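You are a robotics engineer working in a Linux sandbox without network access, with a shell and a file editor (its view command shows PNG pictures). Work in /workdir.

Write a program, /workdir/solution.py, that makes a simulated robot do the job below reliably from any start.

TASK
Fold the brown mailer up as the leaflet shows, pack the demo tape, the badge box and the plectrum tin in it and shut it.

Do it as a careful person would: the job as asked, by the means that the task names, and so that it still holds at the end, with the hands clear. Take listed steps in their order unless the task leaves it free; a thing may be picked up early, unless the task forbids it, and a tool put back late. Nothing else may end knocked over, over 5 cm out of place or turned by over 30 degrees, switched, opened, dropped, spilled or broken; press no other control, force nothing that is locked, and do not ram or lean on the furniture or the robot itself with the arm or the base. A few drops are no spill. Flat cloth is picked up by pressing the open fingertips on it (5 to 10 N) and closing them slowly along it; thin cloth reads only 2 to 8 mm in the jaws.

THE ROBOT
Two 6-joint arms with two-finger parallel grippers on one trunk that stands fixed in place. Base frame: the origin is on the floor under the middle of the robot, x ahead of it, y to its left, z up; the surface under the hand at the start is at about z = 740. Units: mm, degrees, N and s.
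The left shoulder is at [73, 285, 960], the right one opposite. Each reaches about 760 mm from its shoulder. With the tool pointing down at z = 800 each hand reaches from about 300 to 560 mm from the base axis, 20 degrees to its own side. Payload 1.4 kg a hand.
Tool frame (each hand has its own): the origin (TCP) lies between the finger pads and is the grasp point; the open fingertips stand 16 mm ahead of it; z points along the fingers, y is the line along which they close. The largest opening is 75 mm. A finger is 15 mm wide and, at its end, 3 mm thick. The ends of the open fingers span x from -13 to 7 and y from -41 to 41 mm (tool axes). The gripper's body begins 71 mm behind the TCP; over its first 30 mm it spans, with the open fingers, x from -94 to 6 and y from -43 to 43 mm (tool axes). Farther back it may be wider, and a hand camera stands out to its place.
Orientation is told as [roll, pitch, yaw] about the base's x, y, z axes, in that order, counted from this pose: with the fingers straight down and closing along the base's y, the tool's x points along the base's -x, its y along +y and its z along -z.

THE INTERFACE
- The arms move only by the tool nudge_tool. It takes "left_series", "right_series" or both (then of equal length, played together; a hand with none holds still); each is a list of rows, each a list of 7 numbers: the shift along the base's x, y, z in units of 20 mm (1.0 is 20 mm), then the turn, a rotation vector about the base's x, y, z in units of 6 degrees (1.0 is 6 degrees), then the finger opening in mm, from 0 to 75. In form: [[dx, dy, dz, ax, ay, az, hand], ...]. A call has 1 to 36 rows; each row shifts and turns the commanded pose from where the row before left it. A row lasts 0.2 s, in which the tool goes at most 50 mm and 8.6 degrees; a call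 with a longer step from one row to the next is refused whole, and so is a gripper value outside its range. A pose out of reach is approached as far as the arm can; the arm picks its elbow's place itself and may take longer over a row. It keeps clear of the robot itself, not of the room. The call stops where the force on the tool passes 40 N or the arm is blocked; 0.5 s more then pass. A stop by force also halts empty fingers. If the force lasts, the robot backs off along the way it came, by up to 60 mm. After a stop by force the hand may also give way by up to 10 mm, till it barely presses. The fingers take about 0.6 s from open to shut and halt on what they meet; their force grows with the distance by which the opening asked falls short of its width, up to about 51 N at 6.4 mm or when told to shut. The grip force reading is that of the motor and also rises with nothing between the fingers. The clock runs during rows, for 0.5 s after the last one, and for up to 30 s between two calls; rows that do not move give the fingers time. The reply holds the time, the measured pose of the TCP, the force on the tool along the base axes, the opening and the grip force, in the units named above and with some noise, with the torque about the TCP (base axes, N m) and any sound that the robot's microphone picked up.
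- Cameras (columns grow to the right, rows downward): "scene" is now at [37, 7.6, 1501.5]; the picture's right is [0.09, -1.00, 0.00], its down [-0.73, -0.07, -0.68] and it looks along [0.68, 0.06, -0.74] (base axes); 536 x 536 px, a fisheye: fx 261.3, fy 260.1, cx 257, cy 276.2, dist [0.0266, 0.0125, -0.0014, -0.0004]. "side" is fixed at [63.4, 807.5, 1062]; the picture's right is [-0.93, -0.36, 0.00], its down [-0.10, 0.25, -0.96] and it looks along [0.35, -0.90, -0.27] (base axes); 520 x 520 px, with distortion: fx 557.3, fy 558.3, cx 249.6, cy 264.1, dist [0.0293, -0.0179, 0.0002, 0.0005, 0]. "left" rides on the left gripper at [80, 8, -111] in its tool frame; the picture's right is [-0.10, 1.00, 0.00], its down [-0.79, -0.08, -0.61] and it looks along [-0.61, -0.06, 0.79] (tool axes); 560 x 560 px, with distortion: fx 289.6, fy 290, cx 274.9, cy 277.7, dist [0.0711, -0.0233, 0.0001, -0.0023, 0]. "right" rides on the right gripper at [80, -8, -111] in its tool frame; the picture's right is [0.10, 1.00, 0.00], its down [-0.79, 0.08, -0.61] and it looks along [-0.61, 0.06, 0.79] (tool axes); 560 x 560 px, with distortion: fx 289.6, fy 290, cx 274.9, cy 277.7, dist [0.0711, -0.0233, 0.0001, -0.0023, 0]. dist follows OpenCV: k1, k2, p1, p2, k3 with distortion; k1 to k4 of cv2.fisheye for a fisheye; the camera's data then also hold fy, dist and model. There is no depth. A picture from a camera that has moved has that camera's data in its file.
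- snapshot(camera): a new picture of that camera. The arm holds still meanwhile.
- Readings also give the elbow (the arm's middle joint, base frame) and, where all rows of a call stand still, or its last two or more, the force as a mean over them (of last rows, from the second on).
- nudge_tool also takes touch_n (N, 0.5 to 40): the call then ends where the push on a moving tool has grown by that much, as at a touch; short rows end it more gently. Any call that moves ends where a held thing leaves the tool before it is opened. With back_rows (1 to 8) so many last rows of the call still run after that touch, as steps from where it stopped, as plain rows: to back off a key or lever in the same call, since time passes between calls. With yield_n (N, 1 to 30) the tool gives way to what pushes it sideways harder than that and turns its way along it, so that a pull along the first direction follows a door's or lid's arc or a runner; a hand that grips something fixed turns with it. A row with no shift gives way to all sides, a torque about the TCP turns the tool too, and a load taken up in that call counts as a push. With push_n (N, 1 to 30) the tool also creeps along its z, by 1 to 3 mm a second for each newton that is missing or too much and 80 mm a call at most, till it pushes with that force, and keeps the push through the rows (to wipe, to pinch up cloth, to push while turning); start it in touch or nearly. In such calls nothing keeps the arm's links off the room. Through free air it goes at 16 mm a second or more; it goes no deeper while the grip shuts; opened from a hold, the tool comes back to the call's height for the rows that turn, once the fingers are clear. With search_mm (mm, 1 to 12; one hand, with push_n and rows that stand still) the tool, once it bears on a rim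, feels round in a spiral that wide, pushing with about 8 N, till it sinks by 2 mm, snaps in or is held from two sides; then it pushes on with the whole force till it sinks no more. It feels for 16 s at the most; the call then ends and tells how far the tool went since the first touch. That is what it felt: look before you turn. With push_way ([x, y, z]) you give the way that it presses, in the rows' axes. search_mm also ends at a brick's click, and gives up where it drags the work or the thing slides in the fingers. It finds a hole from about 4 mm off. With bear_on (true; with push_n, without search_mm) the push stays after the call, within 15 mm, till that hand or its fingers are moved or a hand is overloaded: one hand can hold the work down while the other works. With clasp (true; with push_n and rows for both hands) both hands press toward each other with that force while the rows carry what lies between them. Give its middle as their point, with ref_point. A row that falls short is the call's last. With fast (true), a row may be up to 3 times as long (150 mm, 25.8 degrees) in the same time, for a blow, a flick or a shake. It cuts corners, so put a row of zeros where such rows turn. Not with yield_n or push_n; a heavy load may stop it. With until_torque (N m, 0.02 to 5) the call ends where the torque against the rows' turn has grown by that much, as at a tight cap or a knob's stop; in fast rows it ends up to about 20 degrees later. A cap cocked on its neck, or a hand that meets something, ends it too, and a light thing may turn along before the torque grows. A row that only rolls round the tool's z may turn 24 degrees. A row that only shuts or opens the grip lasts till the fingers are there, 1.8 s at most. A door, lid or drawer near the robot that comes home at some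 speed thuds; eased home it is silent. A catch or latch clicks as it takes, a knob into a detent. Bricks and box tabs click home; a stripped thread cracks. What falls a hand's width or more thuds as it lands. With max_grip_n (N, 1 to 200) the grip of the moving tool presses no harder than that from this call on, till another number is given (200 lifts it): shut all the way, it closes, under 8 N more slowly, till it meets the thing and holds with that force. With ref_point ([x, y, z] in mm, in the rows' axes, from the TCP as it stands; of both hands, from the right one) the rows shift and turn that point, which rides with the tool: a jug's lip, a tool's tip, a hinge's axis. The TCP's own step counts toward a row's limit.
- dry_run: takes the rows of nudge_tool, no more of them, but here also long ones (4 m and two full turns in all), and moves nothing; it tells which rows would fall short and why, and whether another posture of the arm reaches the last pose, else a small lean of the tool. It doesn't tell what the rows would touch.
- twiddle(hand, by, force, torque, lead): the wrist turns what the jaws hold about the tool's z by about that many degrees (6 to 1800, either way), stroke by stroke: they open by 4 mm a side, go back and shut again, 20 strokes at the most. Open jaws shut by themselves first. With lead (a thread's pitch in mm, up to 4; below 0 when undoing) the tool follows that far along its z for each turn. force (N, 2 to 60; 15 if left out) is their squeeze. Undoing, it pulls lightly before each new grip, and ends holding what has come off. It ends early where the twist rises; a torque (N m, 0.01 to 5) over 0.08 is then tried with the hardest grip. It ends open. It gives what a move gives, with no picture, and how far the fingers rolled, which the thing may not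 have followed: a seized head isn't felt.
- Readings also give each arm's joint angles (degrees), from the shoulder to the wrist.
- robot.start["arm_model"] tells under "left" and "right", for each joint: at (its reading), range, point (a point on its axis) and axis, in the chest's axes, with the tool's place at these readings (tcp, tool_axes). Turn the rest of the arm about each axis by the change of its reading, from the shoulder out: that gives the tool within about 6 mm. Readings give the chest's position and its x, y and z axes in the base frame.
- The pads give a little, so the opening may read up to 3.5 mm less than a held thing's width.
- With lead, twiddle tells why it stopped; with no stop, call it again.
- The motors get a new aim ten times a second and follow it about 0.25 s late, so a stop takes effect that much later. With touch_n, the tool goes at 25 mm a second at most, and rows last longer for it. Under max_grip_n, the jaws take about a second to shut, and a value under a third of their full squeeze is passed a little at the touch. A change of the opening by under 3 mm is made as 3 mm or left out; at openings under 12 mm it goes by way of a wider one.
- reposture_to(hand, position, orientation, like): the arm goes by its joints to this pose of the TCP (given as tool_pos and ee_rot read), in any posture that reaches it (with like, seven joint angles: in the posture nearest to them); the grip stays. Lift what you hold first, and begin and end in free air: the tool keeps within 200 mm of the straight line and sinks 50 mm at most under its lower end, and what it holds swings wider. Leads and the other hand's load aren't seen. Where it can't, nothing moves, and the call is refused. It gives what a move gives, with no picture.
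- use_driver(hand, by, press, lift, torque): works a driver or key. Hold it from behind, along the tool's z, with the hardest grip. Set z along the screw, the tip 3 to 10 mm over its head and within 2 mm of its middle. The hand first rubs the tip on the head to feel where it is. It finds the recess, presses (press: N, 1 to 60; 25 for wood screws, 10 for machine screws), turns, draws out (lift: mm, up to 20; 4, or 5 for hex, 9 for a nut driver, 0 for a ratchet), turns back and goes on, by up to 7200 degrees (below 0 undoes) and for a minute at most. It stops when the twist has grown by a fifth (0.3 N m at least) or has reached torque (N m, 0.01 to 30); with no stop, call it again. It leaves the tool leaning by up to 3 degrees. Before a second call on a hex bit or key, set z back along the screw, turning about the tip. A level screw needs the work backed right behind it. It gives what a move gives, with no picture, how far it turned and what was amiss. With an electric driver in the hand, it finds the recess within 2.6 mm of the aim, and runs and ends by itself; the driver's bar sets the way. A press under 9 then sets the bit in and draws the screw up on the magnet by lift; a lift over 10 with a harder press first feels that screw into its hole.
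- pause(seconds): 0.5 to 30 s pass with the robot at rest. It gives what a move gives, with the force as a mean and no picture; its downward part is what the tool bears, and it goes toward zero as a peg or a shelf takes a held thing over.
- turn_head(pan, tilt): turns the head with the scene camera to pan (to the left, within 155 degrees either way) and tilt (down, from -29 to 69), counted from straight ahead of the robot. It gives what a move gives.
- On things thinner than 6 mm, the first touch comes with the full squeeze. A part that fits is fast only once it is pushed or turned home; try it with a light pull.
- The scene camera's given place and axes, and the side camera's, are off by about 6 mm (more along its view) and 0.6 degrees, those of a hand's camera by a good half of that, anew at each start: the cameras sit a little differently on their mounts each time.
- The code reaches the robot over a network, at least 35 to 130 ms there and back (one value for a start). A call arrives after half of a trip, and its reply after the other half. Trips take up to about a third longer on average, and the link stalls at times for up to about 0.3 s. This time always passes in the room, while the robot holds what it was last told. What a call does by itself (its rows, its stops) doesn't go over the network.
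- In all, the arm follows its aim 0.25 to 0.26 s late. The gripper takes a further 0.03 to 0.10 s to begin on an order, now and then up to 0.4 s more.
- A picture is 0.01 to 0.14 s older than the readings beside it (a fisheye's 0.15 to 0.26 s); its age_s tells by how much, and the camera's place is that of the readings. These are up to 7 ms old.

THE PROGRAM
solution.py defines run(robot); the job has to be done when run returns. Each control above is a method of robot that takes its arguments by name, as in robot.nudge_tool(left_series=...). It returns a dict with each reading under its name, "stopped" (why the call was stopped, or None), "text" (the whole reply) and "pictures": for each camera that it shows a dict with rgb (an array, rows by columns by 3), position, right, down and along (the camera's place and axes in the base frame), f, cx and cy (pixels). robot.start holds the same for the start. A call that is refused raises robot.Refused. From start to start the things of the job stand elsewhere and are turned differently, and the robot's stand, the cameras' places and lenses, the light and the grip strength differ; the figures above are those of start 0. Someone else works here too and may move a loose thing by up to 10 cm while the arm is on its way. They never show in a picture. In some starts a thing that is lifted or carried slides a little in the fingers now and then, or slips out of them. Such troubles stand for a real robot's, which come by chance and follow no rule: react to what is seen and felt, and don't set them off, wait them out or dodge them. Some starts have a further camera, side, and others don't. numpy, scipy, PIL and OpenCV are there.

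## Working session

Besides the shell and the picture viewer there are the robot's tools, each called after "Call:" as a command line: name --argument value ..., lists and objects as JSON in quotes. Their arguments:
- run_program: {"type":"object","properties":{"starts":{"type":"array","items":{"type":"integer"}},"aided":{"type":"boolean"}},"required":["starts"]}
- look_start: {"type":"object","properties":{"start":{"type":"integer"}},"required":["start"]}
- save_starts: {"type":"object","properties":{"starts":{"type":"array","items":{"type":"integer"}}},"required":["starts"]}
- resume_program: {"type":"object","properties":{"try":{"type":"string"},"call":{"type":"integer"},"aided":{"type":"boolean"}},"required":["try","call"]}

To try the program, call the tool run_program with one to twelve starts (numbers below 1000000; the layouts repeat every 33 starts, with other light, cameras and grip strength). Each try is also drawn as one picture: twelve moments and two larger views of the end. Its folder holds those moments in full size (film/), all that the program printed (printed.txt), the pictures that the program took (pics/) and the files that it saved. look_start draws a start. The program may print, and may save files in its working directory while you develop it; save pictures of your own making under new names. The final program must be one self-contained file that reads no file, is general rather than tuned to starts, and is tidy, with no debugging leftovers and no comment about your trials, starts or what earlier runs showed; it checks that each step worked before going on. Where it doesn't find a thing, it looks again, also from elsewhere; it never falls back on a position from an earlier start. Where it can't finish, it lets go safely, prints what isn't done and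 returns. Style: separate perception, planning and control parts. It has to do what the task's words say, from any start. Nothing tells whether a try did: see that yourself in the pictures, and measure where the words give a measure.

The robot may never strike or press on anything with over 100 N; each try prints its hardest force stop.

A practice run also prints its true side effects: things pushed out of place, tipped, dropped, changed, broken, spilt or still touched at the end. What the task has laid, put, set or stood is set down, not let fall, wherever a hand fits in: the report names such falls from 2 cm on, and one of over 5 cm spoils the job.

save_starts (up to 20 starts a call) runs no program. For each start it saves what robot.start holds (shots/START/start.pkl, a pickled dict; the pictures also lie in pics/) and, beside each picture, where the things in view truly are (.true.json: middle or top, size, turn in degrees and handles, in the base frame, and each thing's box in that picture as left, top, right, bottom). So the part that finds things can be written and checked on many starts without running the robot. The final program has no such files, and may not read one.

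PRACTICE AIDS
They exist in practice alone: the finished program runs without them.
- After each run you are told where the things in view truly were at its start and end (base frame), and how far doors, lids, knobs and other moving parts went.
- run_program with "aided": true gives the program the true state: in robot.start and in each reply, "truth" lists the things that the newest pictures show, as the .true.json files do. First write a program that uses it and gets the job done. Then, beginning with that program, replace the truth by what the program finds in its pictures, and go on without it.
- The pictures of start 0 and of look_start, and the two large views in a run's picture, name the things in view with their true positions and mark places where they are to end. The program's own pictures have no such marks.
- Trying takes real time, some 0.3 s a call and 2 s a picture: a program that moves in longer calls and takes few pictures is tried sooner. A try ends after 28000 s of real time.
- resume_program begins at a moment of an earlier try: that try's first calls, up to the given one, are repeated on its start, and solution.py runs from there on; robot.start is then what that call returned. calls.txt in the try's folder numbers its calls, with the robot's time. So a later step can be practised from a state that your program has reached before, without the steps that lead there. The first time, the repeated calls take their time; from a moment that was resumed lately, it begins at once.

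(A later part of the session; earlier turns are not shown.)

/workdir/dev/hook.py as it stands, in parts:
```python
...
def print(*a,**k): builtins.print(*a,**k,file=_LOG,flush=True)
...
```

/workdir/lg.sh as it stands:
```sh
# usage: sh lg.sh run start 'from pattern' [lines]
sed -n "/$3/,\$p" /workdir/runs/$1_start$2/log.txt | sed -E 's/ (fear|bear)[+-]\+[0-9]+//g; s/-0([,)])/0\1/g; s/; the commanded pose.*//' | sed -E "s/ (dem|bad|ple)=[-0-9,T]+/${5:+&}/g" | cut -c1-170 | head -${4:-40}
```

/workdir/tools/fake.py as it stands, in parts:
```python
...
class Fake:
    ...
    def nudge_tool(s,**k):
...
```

```bash
cd /workdir; sed -n 1,305p src/a_geometry.py
```

```text
"""Fold the brown mailer, pack the demo tape, the badge box and the plectrum tin in it, and shut it.

The file has five parts: geometry, perception, planning, control and the job itself.
Lengths are in mm, angles in degrees, forces in N and torques in N m, all in the base frame
unless a name says otherwise.
"""
import copy
import itertools
import math
import re
from contextlib import contextmanager, suppress
from dataclasses import dataclass, field, replace
from functools import partial

import cv2
import numpy as np
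from scipy.spatial import cKDTree
from scipy.spatial.distance import cdist
from scipy.spatial.transform import Rotation

# ======================================================================================
# Geometry: rotations, the arms, the mailer and the things to pack
# ======================================================================================


def vec(*values):
    return np.array(values, float)


def unit(v):
    return np.asarray(v, float) / np.linalg.norm(v)


def cos_sin(angle):
    return math.cos(math.radians(angle)), math.sin(math.radians(angle))


def wrap(angle, period=360):
    return (angle + period / 2) % period - period / 2


def heading(v):
    return math.degrees(math.atan2(v[1], v[0]))


def rotation(rotvec):
    """Matrix of a rotation vector given in degrees."""
    return cv2.Rodrigues(np.radians(np.asarray(rotvec, float)))[0]


def rotvec_of(R):
    return np.degrees(Rotation.from_matrix(R).as_rotvec())


def rot_x(angle):
    return rotation((angle, 0, 0))


def rot_y(angle):
    return rotation((0, angle, 0))


def rot_z(angle):
    return rotation((0, 0, angle))


ZERO = vec(0, 0, 0)
UP = vec(0, 0, 1)
TABLE = 740.0
STAND_FRONT, STAND_TOP = 152, 839

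SIDE = {'left': 1, 'right': -1}
OTHER = {'left': 'right', 'right': 'left'}
TOOL_DOWN = np.diag([-1.0, 1.0, -1.0])
TIP = vec(0, 0, 16)
EYE = vec(80, 0, -111) - TIP
WRIST_TO_TCP = vec(44, 0, 166.3)
JOINT_RANGE = np.array([[-148, 173], [-88, 118], [14, 175], [-88, 88], [2, 178], [-118, 118]], float)


def shoulder(hand):
    return vec(60, 300 * SIDE[hand], 960)


def arm_chain(hand, q):
    """Pose of the TCP at joint angles q, with a point on each joint's axis and that axis."""
    s = SIDE[hand]
    R = rot_z(-s * q[0])
    points, axes = [shoulder(hand)], [-s * UP]
    for link, angle in zip(((20, 0, 0), (0, 0, 264), (-60, 0, 245)), q[1:4]):
        points.append(points[-1] + R @ link)
        axes.append(R[:, 1])
        R = R @ rot_y(angle)
    wrist = points[-1] + 74 * R[:, 2]
    axes.append(-s * R[:, 0])
    R = R @ rot_x(-s * q[4])
    axes.append(R[:, 1])
    R = R @ rot_y(q[5]) @ rot_x(90 * s)
    return wrist + R @ WRIST_TO_TCP, R, np.array(points + [wrist, wrist]), np.array(axes)


def forward(hand, q):
    return arm_chain(hand, q)[:2]


def inverse(hand, p, R, stretch=False):
    """Joint angles that put the TCP at a pose. Out of reach: None, or with stretch the straight arm's."""
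    s = SIDE[hand]
    wrist = p - R @ WRIST_TO_TCP - shoulder(hand)
    swing = heading(wrist)
    local = rot_z(-swing) @ R
    z = local[:, 2]
    pitch = math.degrees(math.atan2(z[0], z[2])) % 360
    side_tilt = math.degrees(math.atan2(math.hypot(z[0], z[2]), -s * z[1]))
    rest = (rot_y(pitch) @ rot_x(-s * side_tilt)).T @ local @ rot_x(-90 * s)
    c, n = cos_sin(pitch)
    out, up = math.hypot(wrist[0], wrist[1]) - 20 - 74 * n, wrist[2] - 74 * c
    upper, fore = 264, math.hypot(60, 245)
    bend = (out ** 2 + up ** 2 - upper ** 2 - fore ** 2) / (2 * upper * fore)
    if abs(bend) > 1 and not stretch:
        return None
    bend = math.acos(max(-1, min(bend, 1)))
    lift = math.degrees(math.atan2(out, up) - math.atan2(fore * math.sin(bend), upper + fore * math.cos(bend)))
    elbow = math.degrees(bend + math.atan2(60, 245))
    return vec(-s * swing, lift, elbow, pitch - lift - elbow, side_tilt, heading((rest[0, 0], rest[0, 2])))


def reach_margin(hand, tip, R):
    """Degrees left to the nearest joint limit with the fingertips at a pose; negative out of reach."""
    q = inverse(hand, tip - R @ TIP, R)
    return -99 if q is None else min((q - JOINT_RANGE[:, 0]).min(), (JOINT_RANGE[:, 1] - q).min())


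def joint_torques(hand, q, force, torque=ZERO, point=ZERO):
    """Joint torques with which a point of the tool exerts a force and a torque."""
    p, R, points, axes = arm_chain(hand, q)
    return np.cross(axes, p + R @ point - points) @ force / 1000 + axes @ torque


def weight_torques(hand, q):
    """Torques that the arm's own weight puts on its joints."""
    _, R, points, axes = arm_chain(hand, q)
    centres = np.vstack([(points[1:4] + points[2:5]) / 2, points[4] + 70 * R[:, 2]])
    carried = np.array([[1, 1, 1, 1], [1, 1, 1, 1], [0, 1, 1, 1], [0, 0, 1, 1], [0, 0, 0, 1], [0, 0, 0, 1]])
    weights = carried * vec(1.4, 1.0, 0.5, 1.0) * 9.81
    levers = np.cross(centres[None] - points[:, None], -UP) / 1000
    return np.einsum('jk,jkc,jc->j', weights, levers, axes)


FINGER_BALLS = np.array([[0, 2, 10, 7], [-8, 4, -6, 13], [-18, 7, -26, 21], [-12, 10, -48, 20], [-50, 7, -48, 20],
                         [-80, 5, -56, 14]], float)
HAND_BALLS = np.array([[-15, 25, -72, 24], [-15, -25, -72, 24], [-72, 25, -72, 24], [-72, -25, -72, 24],
                       [-44, 0, -110, 36], [-44, 0, -150, 36], [-44, 0, -180, 38], [20, 0, -124, 10],
                       [50, 0, -124, 10], [88, 0, -122, 24]], float)


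def hand_balls(p, R, opening):
    """Balls (x, y, z, radius) that fill a hand with its TCP at this pose."""
    finger = FINGER_BALLS + (0, opening / 2, 0, 0)
    balls = np.vstack([finger, finger * (1, -1, 1, 1), HAND_BALLS])
    balls[:, :3] = p + balls[:, :3] @ R.T
    return balls


def arm_balls(hand, q, opening):
    """Balls that fill an arm, from the fingertips to the shoulder."""
    p, R, points, axes = arm_chain(hand, q)
    motor = points[4] + np.outer((45, 85), SIDE[hand] * axes[4])
    links = np.vstack([np.linspace(points[3], points[2], 6), np.linspace(points[2], points[1], 6)])
    return np.vstack([hand_balls(p, R, opening), np.c_[motor, np.full(2, 38)], np.c_[links, np.full(12, 48)]])


def tool_axes(back, camera):
    """Tool orientation with the wrist toward `back` from the fingertips and the camera toward `camera`."""
    z = -unit(back)
    x = unit(camera - z * (camera @ z))
    return np.column_stack([x, np.cross(z, x), z])


CARD = 2.7
BOX_SIDES = (1, -1)
HAND_AT = {1: 'right', -1: 'left'}


def mailer_panels():
    """The flat blank: panel -> (parent, way from the base to its crease, distance of the crease, outline).

    The origin is the middle of the base, y points from the front wall to the lid, and the panels that
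    come in pairs are keyed (name, side) with the side the sign of their x.
    """
    def mirrored(half):
        return half + [(-x, y) for x, y in half[::-1]]

    panels = {
        'base': (None, None, 0, mirrored([(90.5, -56.5), (90.5, 56.5)])),
        'front': ('base', (0, -1), 56.5,
                  mirrored([(3.6, -120.7), (6.7, -122.8), (9.5, -129.5), (86.3, -129.5), (86.3, -56.5)])),
        'back': ('base', (0, 1), 56.5, mirrored([(86.3, 56.5), (86.3, 129.5)])),
        'lid': ('back', (0, 1), 129.5, mirrored([(80, 129.5), (80, 239)])),
        'flap': ('lid', (0, 1), 239, mirrored([(75, 239), (75, 282.5), (70, 297), (60, 303), (52, 304.2)])),
    }
    ear = [(87.5, 128), (114.3, 125.8), (139.5, 112), (139.5, 64.3), (135.8, 60.3), (87.5, 60.3)]
    inner = [(170.5, 54), (242.5, 51), (242.5, 41), (244.5, 38.5), (244.5, 21), (242.5, 19)]
    wing = [(80, 133.8), (90, 135.5), (100, 139), (111, 146), (122.5, 155.8), (133.8, 168.8), (142.6, 180.5),
            (142.6, 212), (80, 232.5)]
    for s in BOX_SIDES:
        for name, parent, crease, outline in (
                ('front ear', 'front', 87.5, [(x, -y) for x, y in ear]),
                ('back ear', 'back', 87.5, ear),
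                ('outer', 'base', 90.5, [(90.5, -58), (164, -58), (164, 58), (90.5, 58)]),
                ('top', ('outer', s), 164, [(164, -55), (170.5, -55), (170.5, 55), (164, 55)]),
                ('inner', ('top', s), 170.5, inner + [(x, -y) for x, y in inner[::-1]]),
                ('wing', 'lid', 80, wing)):
            panels[name, s] = (parent, (s, 0), crease, [(s * x, y) for x, y in outline])
    return panels


PANELS = mailer_panels()


def hangs_on(panel, crease):
    """Whether a panel moves when that crease is folded."""
    return panel is not None and (panel == crease or hangs_on(PANELS[panel][0], crease))


class Mailer:
    """Where the mailer lies and how far each crease is folded (0 flat, 90 as in the shut box)."""

    def __init__(self, x, y, yaw, angles=None):
        self.pos, self.yaw, self.R = vec(x, y, TABLE + CARD / 2), yaw, rot_z(yaw)
        self.angles = {**dict.fromkeys(PANELS, 0.0), **(angles or {})}
        self._frames = {}

    def _changed(self, **fields):
        other = copy.copy(self)
        other.__dict__.update(fields, _frames={})
        return other

    def bent(self, angles):
        return self._changed(angles={**self.angles, **angles})

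    def placed(self, x, y, yaw):
        return Mailer(x, y, yaw, self.angles)

    def toward(self, place, share):
        """The mailer a share of the way to the place (x, y, yaw)."""
        x, y = self.pos[:2] + share * (vec(*place[:2]) - self.pos[:2])
        return self.placed(x, y, self.yaw + share * wrap(place[2] - self.yaw))

    def tipped(self, panel, angle):
        """The mailer tipped up about the crease of a panel of the base."""
        _, way, crease, _ = PANELS[panel]
        pivot = self.at('base', *(crease * vec(*way)))
        T = rotation(angle * np.cross(UP, self.way('base', *way)))
        return self._changed(R=T @ self.R, pos=pivot + T @ (self.pos - pivot))

    def frame(self, panel):
        """Rotation and offset that take a panel from the flat blank to where it is."""
        parent, way, crease, _ = PANELS[panel]
        if parent is None:
            return self.R, self.pos
        if panel not in self._frames:
            R, p = self.frame(parent)
            T = rotation(self.angles[panel] * vec(way[1], -way[0], 0))
            hinge = crease * vec(*way, 0)
            self._frames[panel] = R @ T, p + R @ (hinge - T @ hinge)
        return self._frames[panel]

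    def at(self, panel, x, y, z=0.0):
        R, p = self.frame(panel)
        return p + R @ (x, y, z)

    def way(self, panel, x, y, z=0.0):
        return self.frame(panel)[0] @ (x, y, z)

    def corners(self, panel):
        R, p = self.frame(panel)
        return p + np.array(PANELS[panel][3]) @ R[:, :2].T

    def local(self, point):
        return (point - self.pos) @ self.R

    def pinch(self, panel, point, back, camera):
        """Fingertip pose that holds a panel by its faces; back and camera are ways in that panel."""
        return self.at(panel, *point), tool_axes(self.way(panel, *back), self.way(panel, *camera))


TAPE, BADGE, TIN = 'demo tape', 'badge box', 'plectrum tin'
SIZES = {TAPE: vec(110, 17, 70), BADGE: vec(58, 50, 18), TIN: vec(62, 42, 17)}


@dataclass
class Item:
    """A box-shaped thing: the middle of its foot and the heading of its long side."""
    name: str
    foot: np.ndarray
    yaw: float

    @property
    def size(self):
        return SIZES[self.name]

    def at(self, shares):
        """Points given as shares of its size: x and y from -0.5 to 0.5, z from 0 to 1."""
        return self.foot + (np.asarray(shares) * self.size) @ rot_z(self.yaw).T
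```

```bash
cd /workdir; sh lg.sh 086 7 '== 223' 60; echo ------; sh lg.sh 086 9 'roll the left' 50
```

```text
== 223 roll the left wall sim 459 real 1373
224 pinch r(88,39,51) F(0,0,1) e(1,0,-3) r(0,0,0) w40.0  
225 pinch r(87,38,51) F(0,0,0) e(0,-1,-3) r(0,0,0) w2.2 bear+=90 @=377,-2,-90 
226 approach r(93,30,46) F(-1,1,1) e(0,0,-3) r(0,0,0) w1.9 l(-275,-9,78) F(0,0,1) e(2,-3,-2) r(0,0,0) w0.0 back=88 outer+=9 @=377,-3,-90 T9 
227 scoop l(-218,-6,14) F(-1,1,-1) e(1,0,0) r(0,0,0) w0.0  
228 set_down r(87,27,45) F(2,0,11) e(2,-2,-5) r(-1,0,-1) w2.2 bear+=91 outer+=1 outer-=9 top-=5 inner-=5 @=377,-4,-90 
230 GLANCE 239/282=0.85 0.1s d (-1,0,0) outer--9  
231 fold l(-84,19,124) F(1,2,0) e(1,-3,0) r(-1,0,-1) w55.5 back=89 fear-=90 bear-=90 outer-=90 top-=7 inner-=6 @=377,-4,-90 T1 
232 fold l(-50,21,93) F(-2,-1,2) e(-4,0,-4) r(0,1,1) w55.5 back=88 top-=58 inner-=13 @=377,-4,-90 
233 fold l(-57,23,36) F(0,0,3) e(-1,2,1) r(0,1,0) w35.3 top-=100 inner-=48 
234 squeeze l(-80,24,30) F(-1,-1,5) e(-1,3,6) r(1,1,0) w25.7 inner-=61 
235 squeeze l(-89,24,33) F(2,3,-2) e(1,3,-1) r(0,0,1) w8.4 back=89 bear+=92 outer+=0 top-=69 inner-=111 @=377,-6,-90 
236 push_home l(-88,23,33) F(1,-1,4) e(1,2,5) r(0,0,0) w8.4 bear+=91 
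237 push_home l(-89,22,30) F(0,-8,22) e(1,1,12) r(1,0,0) w8.4 top-=70 inner-=110 
238 push_home l(-90,18,23) F(-1,-10,29) e(-1,-3,6) r(0,1,0) w8.4  
239 push_home l(-89,25,33) F(-1,-2,1) e(0,4,5) r(1,0,0) w8.4 top-=71 @=377,-6,-90 T1 
240 let_go r(84,3,102) F(1,0,-1) e(1,0,-2) r(0,0,0) w35.0 bear+=88 top-=70 
241 push_home l(-88,22,29) F(-1,-8,20) e(2,5,11) r(2,0,0) w8.4 @=381,-7,-90 
242 push_home l(-90,18,23) F(-1,-8,28) e(0,1,6) r(1,1,0) w8.7 top-=71 inner-=109 
243 leave l(-72,26,93) F(0,0,-2) e(-3,-1,-2) r(0,1,0) w29.8 back=83 outer+=2 fear-=89 bear-=89 outer-=89 top-=73 inner-=82 @=371,4,-90 T15 
244 attempt l(-120,83,238) F(1,-1,0) e(1,0,-1) r(0,0,0) w29.4 outer+=1 top+=1 inner+=1 fear-=87 bear-=85 outer-=52 top-=50 inner-=60 @=298,119,-90 T45 
245 pose_both back=78 lid=-46 
248 SURVEY 55/638=0.09 2.3s d (-55,-54,27) back-15 outer-+4 top--50 inner--60 BAD 
249 pose_both l(-281,32,364) F(-1,2,0) e(-1,-1,6) r(1,0,0) w29.4 r(521,32,362) F(0,1,0) e(1,-1,4) r(1,0,0) w35.0  
250 SURVEY 37/310=0.12 1.0s d (-36,-50,26) back+17 outer--10 top--51 inner--61 BAD 
GIVING UP roll the left wall the mailer cannot be made out
END front=88 back=78 lid=-46 fear+=88 bear+=88 outer+=1 top+=1 inner+=1 wing+=-1 fear-=87 bear-=85 outer-=52 top-=50 inner-=60 wing-=-1 @=298,119,-90 T45 sim 519 real 147
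------
== 224 roll the left wall sim 470 real 1380
225 drag r(400,-50,366) F(-1,-1,0) e(-5,0,7) r(1,0,0) w0.0  
226 pinch l(1,-60,51) F(0,0,1) e(1,-1,3) r(0,0,0) w49.9  
227 pinch l(1,-58,51) F(-1,-1,0) e(1,-1,3) r(0,0,0) w2.4 front=87 back=76 @=366,7,-89 
228 track l(2,-59,52) F(-1,-1,0) e(-1,-1,4) r(0,0,0) w2.4 front=86 back=75 @=379,4,-90 T1 
229 let_go l(2,-60,109) F(1,0,-1) e(-1,2,1) r(0,0,0) w50.2 @=379,4,-90 
233 SURVEY 872/929=0.94 0.1s d (0,0,0)  
234 pinch r(85,40,55) F(0,-1,1) e(-3,-1,1) r(0,0,0) w40.1  
235 pinch r(88,40,55) F(0,0,0) e(-4,-1,1) r(0,0,0) w1.9 bear+=90 @=379,8,-90 
236 approach r(95,28,50) F(-1,1,1) e(-3,-1,1) r(0,0,1) w1.9 l(-270,-11,82) F(0,-1,1) e(2,-5,2) r(0,0,0) w0.0 back=88 outer+=9 @=379,7,-90 T9 
237 scoop l(-211,-4,17) F(-1,0,-1) e(3,-3,3) r(0,0,0) w0.0 outer+=8 outer-=1 @=379,7,-89 T9 
238 set_down r(88,24,48) F(-1,1,11) e(-2,-3,-2) r(-1,0,0) w1.9 outer+=1 outer-=12 top-=6 inner-=6 @=379,6,-89 
240 GLANCE 238/284=0.84 0.1s d (-3,0,-1) outer--12 top--6  
241 fold l(-81,16,128) F(-1,2,0) e(3,-2,4) r(0,0,-1) w55.9 fear-=90 bear-=90 outer-=90 top-=9 inner-=8 wing-=-1 @=380,7,-90 
242 fold l(-48,18,96) F(-2,-1,1) e(-3,0,0) r(0,1,0) w55.9 top-=57 inner-=14 
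243 fold l(-59,18,38) F(0,0,3) e(-3,0,4) r(0,1,0) w33.1 top-=99 inner-=49 
244 squeeze l(-80,19,30) F(0,-1,3) e(-1,1,6) r(1,1,0) w26.4 inner-=61 @=380,6,-90 
245 squeeze l(-88,20,33) F(3,2,-4) e(0,0,-1) r(0,0,0) w8.4 bear+=91 outer+=0 top-=73 inner-=107 @=379,5,-89 
246 push_home l(-88,20,32) F(-1,-1,3) e(0,-1,4) r(0,0,0) w9.1  
247 push_home l(-88,19,23) F(0,-3,15) e(0,-1,5) r(0,0,0) w9.4 top-=83 inner-=97 heard: click, click
248 push_home l(-90,16,19) F(0,-2,25) e(-1,-4,2) r(-1,1,0) w9.4 top-=90 inner-=90 
249 leave l(-76,23,101) F(-1,0,-2) e(3,2,6) r(0,0,0) w29.5 back=89 @=379,4,-89 T1 
250 attempt l(-236,0,241) F(1,1,1) e(2,0,2) r(0,0,0) w29.5 front=88 
251 let_go r(86,3,104) F(1,0,-2) e(-2,2,0) r(0,0,0) w35.0 bear+=87 @=379,4,-89 
255 SURVEY 838/890=0.94 0.2s d (-1,0,0) back+0 outer--1 top--1 inner-+0  
== 255 roll the right wall sim 536 real 1475
256 pinch l(-88,-7,45) F(-1,-1,0) e(-1,-2,3) r(0,0,0) w39.6  
257 pinch l(-89,-7,46) F(0,1,-1) e(-1,-2,4) r(0,0,0) w8.6 inner-=91 @=379,3,-89 
258 approach l(-93,-8,45) F(1,2,1) e(-1,-2,3) r(0,0,0) w8.6 r(272,-5,82) F(-1,0,0) e(-4,0,2) r(0,0,0) w0.0 @=379,5,-89 T8 
259 scoop r(217,-6,16) F(1,1,-1) e(-1,0,2) r(0,0,0) w0.0  
260 set_down l(-88,-9,44) F(-1,0,10) e(-1,-4,2) r(-1,0,0) w8.6 outer+=11 top+=6 inner+=6 @=379,4,-89 
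262 GLANCE 271/339=0.80 0.1s d (-2,0,0) outer+-11  
263 fold r(82,17,127) F(2,1,0) e(-3,-1,3) r(0,0,0) w56.4 fear+=90 bear+=90 outer+=90 top+=9 inner+=8 @=380,3,-88 
264 fold r(47,19,97) F(2,-1,2) e(1,1,0) r(0,-1,0) w56.4 top+=57 inner+=14 
265 fold r(59,21,38) F(1,-1,4) e(3,2,4) r(1,-1,0) w33.6 top+=100 inner+=49 
266 squeeze r(81,22,34) F(2,-3,6) e(1,4,10) r(1,-1,0) w24.5 top+=99 inner+=61 @=380,4,-88 
267 squeeze r(88,23,38) F(0,2,-3) e(0,5,4) r(1,0,0) w8.4 top+=69 inner+=111 inner-=90 @=380,5,-88 
268 push_home r(87,21,37) F(1,0,5) e(-2,3,9) r(1,0,0) w9.1  
269 push_home r(86,19,23) F(1,0,13) e(-2,1,5) r(1,-1,0) w9.4 top+=82 inner+=98 heard: click, click
270 push_home r(89,16,17) F(0,-2,24) e(0,-2,0) r(0,-1,0) w9.6 top+=91 inner+=89 
271 leave r(79,22,96) F(0,-1,-1) e(1,4,1) r(0,0,0) w29.5 top+=90 
272 attempt r(241,-12,240) F(0,0,1) e(-3,1,1) r(0,0,0) w29.5 front=89 
273 let_go l(-85,-26,104) F(0,1,0) e(1,0,6) r(0,0,0) w34.8 top-=89 
277 SURVEY 786/831=0.95 0.3s d (0,0,0) back+0 outer++0 top+-1 inner++1  
== 277 pack the badge box sim 582 real 1556
278 drag r(396,-71,363) F(0,0,-2) e(-5,-2,4) r(1,0,1) w29.5  
279 pinch l(1,-58,52) F(0,0,1) e(1,-1,4) r(0,0,0) w49.7  
280 pinch l(1,-56,53) F(-2,0,0) e(1,-1,5) r(0,0,0) w2.6 @=378,5,-88 
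281 track l(2,-58,52) F(-2,-2,0) e(1,-3,4) r(-1,0,0) w2.4 @=416,2,-90 T1 
282 let_go l(3,-60,111) F(0,-1,-2) e(3,-3,3) r(-1,0,0) w50.2 @=415,1,-90 
```

```bash
cd /workdir; grep -n '^==' runs/086_start14/log.txt; awk '$1>=205 && $1<=232' runs/086_start14/log.txt | cut -c1-200 | head -40; ls runs | tail -20
```

```text
1:== 0 find the mailer sim 0 real 0
7:== 59 make room for it sim 87 real 170
48:== 108 fold the front wall sim 180 real 911
69:== 136 fold the back wall sim 245 real 1024
93:== 163 turn the right ears in sim 303 real 1139
116:== 193 turn the left ears in sim 384 real 1295
132:== 214 roll the left wall sim 444 real 1406
205 take l(-114,50,54) F(-1,1,2) e(3,2,5) r(0,-0,-0) w2.0 back=90 bear-=14 wing-=-1 @=369,-3,-90 
206 fold l(-62,43,54) F(-4,-2,0) e(-4,2,5) r(0,1,-0) w1.9 front=89 lid=-45 bear-=152 
208 ease l(-84,28,53) F(-0,1,2) e(-1,4,5) r(1,1,0) w1.9 bear-=96 
209 leave l(-83,26,119) F(-1,-1,-1) e(0,1,1) r(-0,0,0) w29.9 back=78 bear-=87 
210 lift_off r(201,-19,110) F(1,-1,-1) e(1,1,1) r(0,0,0) w0.0  
214 SURVEY 872/928=0.94 0.2s d (-0,-0,-0) fear-+1 bear-+3  
215 drag r(404,-42,360) F(-0,-0,-1) e(1,2,1) r(-0,-0,1) w0.0  
216 pinch l(3,-59,47) F(-0,0,1) e(2,-3,-1) r(-0,0,-0) w49.9  
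217 pinch l(4,-56,48) F(-1,-2,0) e(2,-2,-0) r(-0,0,-0) w2.4 @=366,-2,-91 
218 track l(3,-58,48) F(-2,-2,0) e(0,-4,0) r(-1,0,-1) w2.4 front=87 back=76 @=376,-2,-90 T1 
219 let_go l(5,-42,107) F(-2,-1,-1) e(3,0,-1) r(-0,0,-0) w50.0 front=74 back=71 @=361,-2,-89 T36 
220 pose_both front=75 @=360,-1,-90 T37 
223 SURVEY 319/909=0.35 0.6s d (21,-0,0) front+15 BAD 
225 SURVEY 142/324=0.44 0.3s d (38,-0,0) front+15 back+7 BAD 
226 drag r(405,-34,361) F(-0,1,1) e(1,0,2) r(0,-0,0) w0.0  
227 pinch l(3,-27,50) F(0,-0,1) e(2,-3,2) r(-1,0,-0) w50.0 back=69 @=366,-1,-91 T24 
228 pinch l(3,-51,49) F(-1,-1,0) e(2,-2,1) r(-1,0,-0) w2.0 front=68 back=67 lid=-46 fear+=88 @=391,-1,-91 T23 
229 track l(3,-52,47) F(1,2,-1) e(3,-1,-1) r(-1,0,-0) w2.0 front=66 @=372,-6,-91 T22 
230 let_go l(3,-47,107) F(1,-0,-1) e(2,-3,-1) r(-1,0,-0) w49.7 front=74 fear+=87 @=362,-6,-92 T34 
231 pose_both front=75 @=361,-6,-92 T35 
080_start7
081_start7
082_start7
083_start8
084_start8
085_start8
086_start10
086_start12
086_start13
086_start14
086_start15
086_start16
086_start17
086_start18
086_start19
086_start6
086_start7
086_start9
087_start14
088_start14
```

```bash
cd /workdir; cat solution.py; for r in 087 088; do echo == $r; cat runs/${r}_start14/printed.txt | cut -c1-220 | head -30; ls runs/${r}_start14 runs/${r}_start14/pics; done; sed -n 215,222p runs/086_start14/calls.txt | cut -c1-300
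```

```text
def show(r):
    T={t['name']:t for t in r.get('truth',[])}
    m=T.get('brown mailer'); print(r['clock'],r['left_tool_pos'],r['left_width'],r['left_grip_force'],m and (m['centre'],m['tilt']),[(k,t['now']) for k,t in T.items() if 'front wall' in k],r['stopped'])
def run(robot):
    show(robot.start)
    z=[0,0,0,0,0,0]
    r=robot.nudge_tool(left_series=[z+[0]]*2+[z+[50]]*3+[[0,0,1,0,0,0,50]]); show(r); print(r['text'][-300:])
    show(robot.snapshot(camera='left')); robot.snapshot(camera='scene')
    r=robot.nudge_tool(left_series=[[0,0,1,0,0,0,50]]*2); show(r)
    show(robot.snapshot(camera='left'))
== 087
runs/087_start14:
calls.txt
film
film.png
log.txt
pics
printed.txt
solution.py
steps.pkl

runs/087_start14/pics:
254_right.json
254_right.png
261_left.json
261_left.png
262_scene.json
262_scene.png
264_left.json
264_left.png
265_scene.json
265_scene.png
267_left.json
267_left.png
268_scene.json
268_scene.png
270_scene.json
270_scene.png
== 088
456.2 [312.7, -4.4, 806.9] 2.4 58.1 ([376.0, -2.0, 742.0], 1) [('brown mailer front wall', 86.8)] None
458.2 [317.1, -4.2, 818.1] 49.9 0.1 ([357.0, 0.0, 747.0], 6) [('brown mailer front wall', 81.3)] None
t_joint angles: [-20.0, -9.4, 0.0, 82.5, 76.3, 92.5, -2.9]
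right_elbow: [37.9, -291.9, 1220.1]
left joints allow a turn about the tool's z of: [80.0, -160.0]
chest position: [-0.1, 0.1, 960.2]
chest axes: [[1.0, 0.0, 0.0], [0.0, 1.0, 0.0], [0.0, 0.0, 1.0]]
head pan, tilt: [0.0, 61.9]
stops so far: 1
Traceback (most recent call last):
  File "solution.py", line 8, in run
    show(robot.snapshot(camera='left')); robot.snapshot(camera='scene')
    ~~~~^^^^^^^^^^^^^^^^^^^^^^^^^^^^^^^
  File "solution.py", line 3, in show
    m=T.get('brown mailer'); print(r['clock'],r['left_tool_pos'],r['left_width'],r['left_grip_force'],m and (m['centre'],m['tilt']),[(k,t['now']) for k,t in T.items() if 'front wall' in k],r['stopped'])
                                   ~^^^^^^^^^
KeyError: 'clock'
runs/088_start14:
calls.txt
film
film.png
pics
printed.txt
solution.py

runs/088_start14/pics:
261_left.json
261_left.png
215 448.0 s nudge_tool
216 453.4 s nudge_tool
217 454.7 s nudge_tool
218 456.2 s nudge_tool
219 458.8 s nudge_tool
220 464.1 s nudge_tool
221 464.4 s snapshot
222 464.7 s snapshot
```

```bash
cd /workdir; cat > solution.py <<'E'
T={}
def show(tag,r):
    for t in r.get('truth',[]): T[t['name']]=t
    m=T['brown mailer']; print(tag,r['left_tool_pos'],r['left_width'],r['left_grip_force'],m['centre'],m['tilt'],T['brown mailer front wall']['now'],(r['stopped'] or '')[:40],flush=True); return m['centre']
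def run(robot):
    show('start',robot.start)
    def go(tag,rows,**k): return show(tag,robot.nudge_tool(left_series=[[a/20,b/20,c/20,0,0,0,w] for a,b,c,w in rows],**k))
    def cycle(tag,s,**k):
        go(tag+' shut',[(0,0,0,0)]*3,**k)
        a=go(tag+' drag',[(5*s,0,0,0)]*2+[(0,0,0,0)]*2)
        b=go(tag+' open',[(0,0,0,0)]*2+[(0,0,0,50)]*4)
        print('   MOVED',[round(y-x) for x,y in zip(a,b)])
    go('aside',[(0,15,0,50)]*2+[(0,0,0,50)])
    for s in (1,-1,1,-1): cycle('off',s)
    go('back',[(0,-15,0,50)]*2+[(0,0,0,50)])
    for s in (1,-1): cycle('soft',s,max_grip_n=20)
    for s in (1,-1,1,-1): cycle('hard',s,max_grip_n=200)
E
```

```text
(no output)
```

Call:
resume_program --try "086_start14" --call 216 --aided true

```text
start 14: the program ran to its end; ended at 511 s after 32 calls; force stops 0; side effects: none; picture: runs/089_start14/film.png
truly, at the start (base frame, mm): brown mailer middle [441.0, -41.0, 741.0], turned 156.0 degrees; demo tape middle [320.0, 246.0, 775.0], turned -92.0 degrees; brown mailer inside top [439.0, -45.0, 743.0], turned 156.0 degrees; badge box middle [595.0, -288.0, 749.0], turned 109.0 degrees; plectrum tin middle [410.0, -418.0, 748.0], turned -73.0 degrees; brown mailer right inner wall middle [252.0, 42.0, 741.0], turned to 0.0 degrees (shut 90.0, open 0.0); brown mailer right wall top middle [288.0, 26.0, 741.0], turned to 0.0 degrees (shut 90.0, open 0.0); brown mailer right outer wall middle [324.0, 10.0, 741.0], turned to -0.0 degrees (shut 90.0, open 0.0); brown mailer lid middle [366.0, -210.0, 741.0], turned to -0.0 degrees (shut 90.0, open 0.0); brown mailer right front ear middle [375.0, 88.0, 741.0], turned to -0.0 degrees (shut 90.0, open 0.0); brown mailer tuck flap middle [331.0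, -290.0, 741.0], turned to -0.0 degrees (shut 90.0, open 0.0); brown mailer right lid wing middle [269.0, -166.0, 741.0], turned to 0.0 degrees (shut 90.0, open 0.0); brown mailer right back ear middle [301.0, -80.0, 741.0], turned to 0.0 degrees (shut 90.0, open 0.0); brown mailer back wall middle [403.0, -126.0, 741.0], turned to -0.0 degrees (shut 90.0, open 0.0); brown mailer left lid wing middle [464.0, -252.0, 741.0], turned to 0.0 degrees (shut 90.0, open 0.0); brown mailer front wall middle [478.0, 44.0, 741.0], turned to 0.0 degrees (shut 90.0, open 0.0)
truly, at the end (base frame, mm): brown mailer middle [374.0, -7.0, 741.0], turned -91.0 degrees; demo tape middle [331.0, 465.0, 775.0], turned -45.0 degrees; brown mailer inside top [378.0, -7.0, 743.0], turned -91.0 degrees; badge box middle [524.0, -476.0, 749.0], turned 0.0 degrees; plectrum tin middle [407.0, -473.0, 748.0], turned 0.0 degrees; brown mailer front wall middle [317.0, -6.0, 778.0], turned to 89.2 degrees (shut 90.0, open 0.0); brown mailer left front ear middle [345.0, 82.0, 777.0], turned to 88.3 degrees (shut 90.0, open 0.0); brown mailer right front ear middle [340.0, -94.0, 777.0], turned to 88.6 degrees (shut 90.0, open 0.0); brown mailer back wall middle [442.0, -9.0, 776.0], turned to 71.5 degrees (shut 90.0, open 0.0); brown mailer left back ear middle [420.0, 80.0, 783.0], turned to 87.1 degrees (shut 90.0, open 0.0); brown mailer right back ear middle [416.0, -97.0, 783.0], turned to 87.1 degrees (shut 90.0, open 0.0); brown mailer left outer wall middle [377.0, 120.0, 742.0], turned to 0.0 degrees (shut 90.0, open 0.0); brown mailer right outer wall middle [371.0, -135.0, 742.0], turned to 0.0 degrees (shut 90.0, open 0.0); brown mailer left wall top middle [378.0, 160.0, 742.0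], turned to -0.4 degrees (shut 90.0, open 0.0); brown mailer right wall top middle [370.0, -174.0, 742.0], turned to -0.3 degrees (shut 90.0, open 0.0); brown mailer lid middle [503.0, -10.0, 835.0], turned to -45.4 degrees (shut 90.0, open 0.0)
truly, parts that move: brown mailer right inner wall turns from 90 (shut) to 0 (open) degrees: 0 at the start, 0 to 0.3 on the way, 0.3 at the end; brown mailer right wall top turns from 90 (shut) to 0 (open) degrees: 0 at the start, -0.3 to 0 on the way, -0.3 at the end; brown mailer right outer wall turns from 90 (shut) to 0 (open) degrees: -0 at the start, -0 to 0.1 on the way, 0 at the end; brown mailer lid turns from 90 (shut) to 0 (open) degrees: -0 at the start, -45.5 to -0 on the way, -45.4 at the end; brown mailer right front ear turns from 90 (shut) to 0 (open) degrees: -0 at the start, -0 to 88.7 on the way, 88.6 at the end; brown mailer tuck flap turns from 90 (shut) to 0 (open) degrees: -0 at the start, -0 to -0 on the way, 0 at the end; brown mailer right lid wing turns from 90 (shut) to 0 (open) degrees: 0 at the start, -1.2 to 0 on the way, -1.2 at the end; brown mailer right back ear turns from 90 (shut) to 0 (open) degrees: 0 at the start, 0 to 87.2 on the way, 87.1 at the end
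start [303.6, -5.8, 805.9] 49.9 0.1 [369.0, -3.0, 741.0] 0 89.4 
aside [301.8, 26.8, 798.3] 49.9 0.0 [369.0, -3.0, 741.0] 0 89.4 
off shut [302.4, 28.4, 797.9] 2.0 58.0 [361.0, -3.0, 742.0] 0 91.0 
off drag [311.1, 28.0, 802.7] 2.0 58.1 [370.0, -3.0, 745.0] 3 88.1 
off open [312.4, 26.8, 803.2] 50.5 0.1 [370.0, -3.0, 742.0] 0 88.1 
   MOVED [0, 0, -3]
off shut [312.0, 26.8, 803.1] 2.3 58.1 [372.0, -3.0, 742.0] 0 90.3 
off drag [309.9, 25.5, 803.3] 2.2 58.2 [372.0, -3.0, 741.0] 0 89.5 
off open [307.5, 26.7, 801.7] 49.9 0.0 [372.0, -3.0, 741.0] 0 89.5 
   MOVED [0, 0, 0]
off shut [307.4, 27.1, 801.2] 2.2 57.5 [369.0, -3.0, 741.0] 0 89.8 
off drag [311.1, 27.9, 802.8] 2.2 58.7 [371.0, -3.0, 742.0] 1 89.3 
off open [311.8, 27.7, 803.1] 49.8 0.0 [371.0, -3.0, 742.0] 0 89.3 
   MOVED [0, 0, 0]
off shut [312.2, 28.1, 803.3] 2.2 57.6 [372.0, -4.0, 742.0] 0 90.4 
off drag [309.2, 25.9, 803.3] 2.2 58.2 [371.0, -4.0, 741.0] 0 89.8 
off open [305.1, 26.4, 801.8] 50.3 0.0 [371.0, -4.0, 741.0] 0 89.8 
   MOVED [0, 0, 0]
back [305.1, -1.0, 804.3] 50.3 0.1 [371.0, -4.0, 741.0] 0 89.8 
soft shut [304.5, -1.5, 804.1] 2.5 28.8 [367.0, -3.0, 742.0] 0 89.7 
soft drag [312.5, -2.1, 804.3] 2.5 27.9 [373.0, -6.0, 742.0] 0 89.8 
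soft open [313.4, -2.1, 804.0] 50.0 0.2 [373.0, -6.0, 741.0] 0 89.8 
   MOVED [0, 0, -1]
soft shut [314.3, -3.8, 804.6] 2.7 17.9 [375.0, -6.0, 742.0] 0 90.4 
soft drag [311.0, -5.2, 804.5] 2.7 18.0 [374.0, -5.0, 741.0] 0 89.3 
soft open [309.4, -5.9, 804.3] 49.9 0.1 [374.0, -5.0, 741.0] 0 89.3 
   MOVED [0, 0, 0]
hard shut [308.6, -4.1, 802.7] 2.3 57.8 [372.0, -6.0, 741.0] 0 89.0 
hard drag [311.5, -2.3, 803.5] 2.2 58.5 [373.0, -5.0, 742.0] 1 89.0 
hard open [312.2, -2.7, 803.7] 49.7 0.1 [373.0, -6.0, 741.0] 0 89.0 
   MOVED [0, -1, -1]
hard shut [312.3, -2.7, 803.7] 2.3 57.5 [373.0, -6.0, 742.0] 0 89.8 
hard drag [310.1, -4.2, 803.6] 2.3 58.0 [373.0, -6.0, 741.0] 0 89.4 
hard open [305.1, -2.1, 800.6] 50.5 0.1 [373.0, -6.0, 741.0] 0 89.3 
   MOVED [0, 0, 0]
hard shut [305.4, -2.3, 800.7] 2.1 58.0 [368.0, -5.0, 742.0] 0 89.7 
hard drag [311.2, -2.7, 804.0] 2.1 58.1 [372.0, -7.0, 743.0] 2 87.8 
hard open [313.3, -3.4, 804.0] 50.1 0.1 [372.0, -7.0, 741.0] 0 87.9 
   MOVED [0, 0, -2]
hard shut [313.5, -3.5, 803.8] 2.3 58.3 [374.0, -7.0, 742.0] 0 89.7 
hard drag [310.5, -5.0, 803.9] 2.3 58.1 [374.0, -7.0, 741.0] 0 89.2 
hard open [305.7, -2.5, 800.1] 49.9 0.1 [374.0, -7.0, 741.0] 0 89.2 
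   MOVED [0, 0, 0]
```

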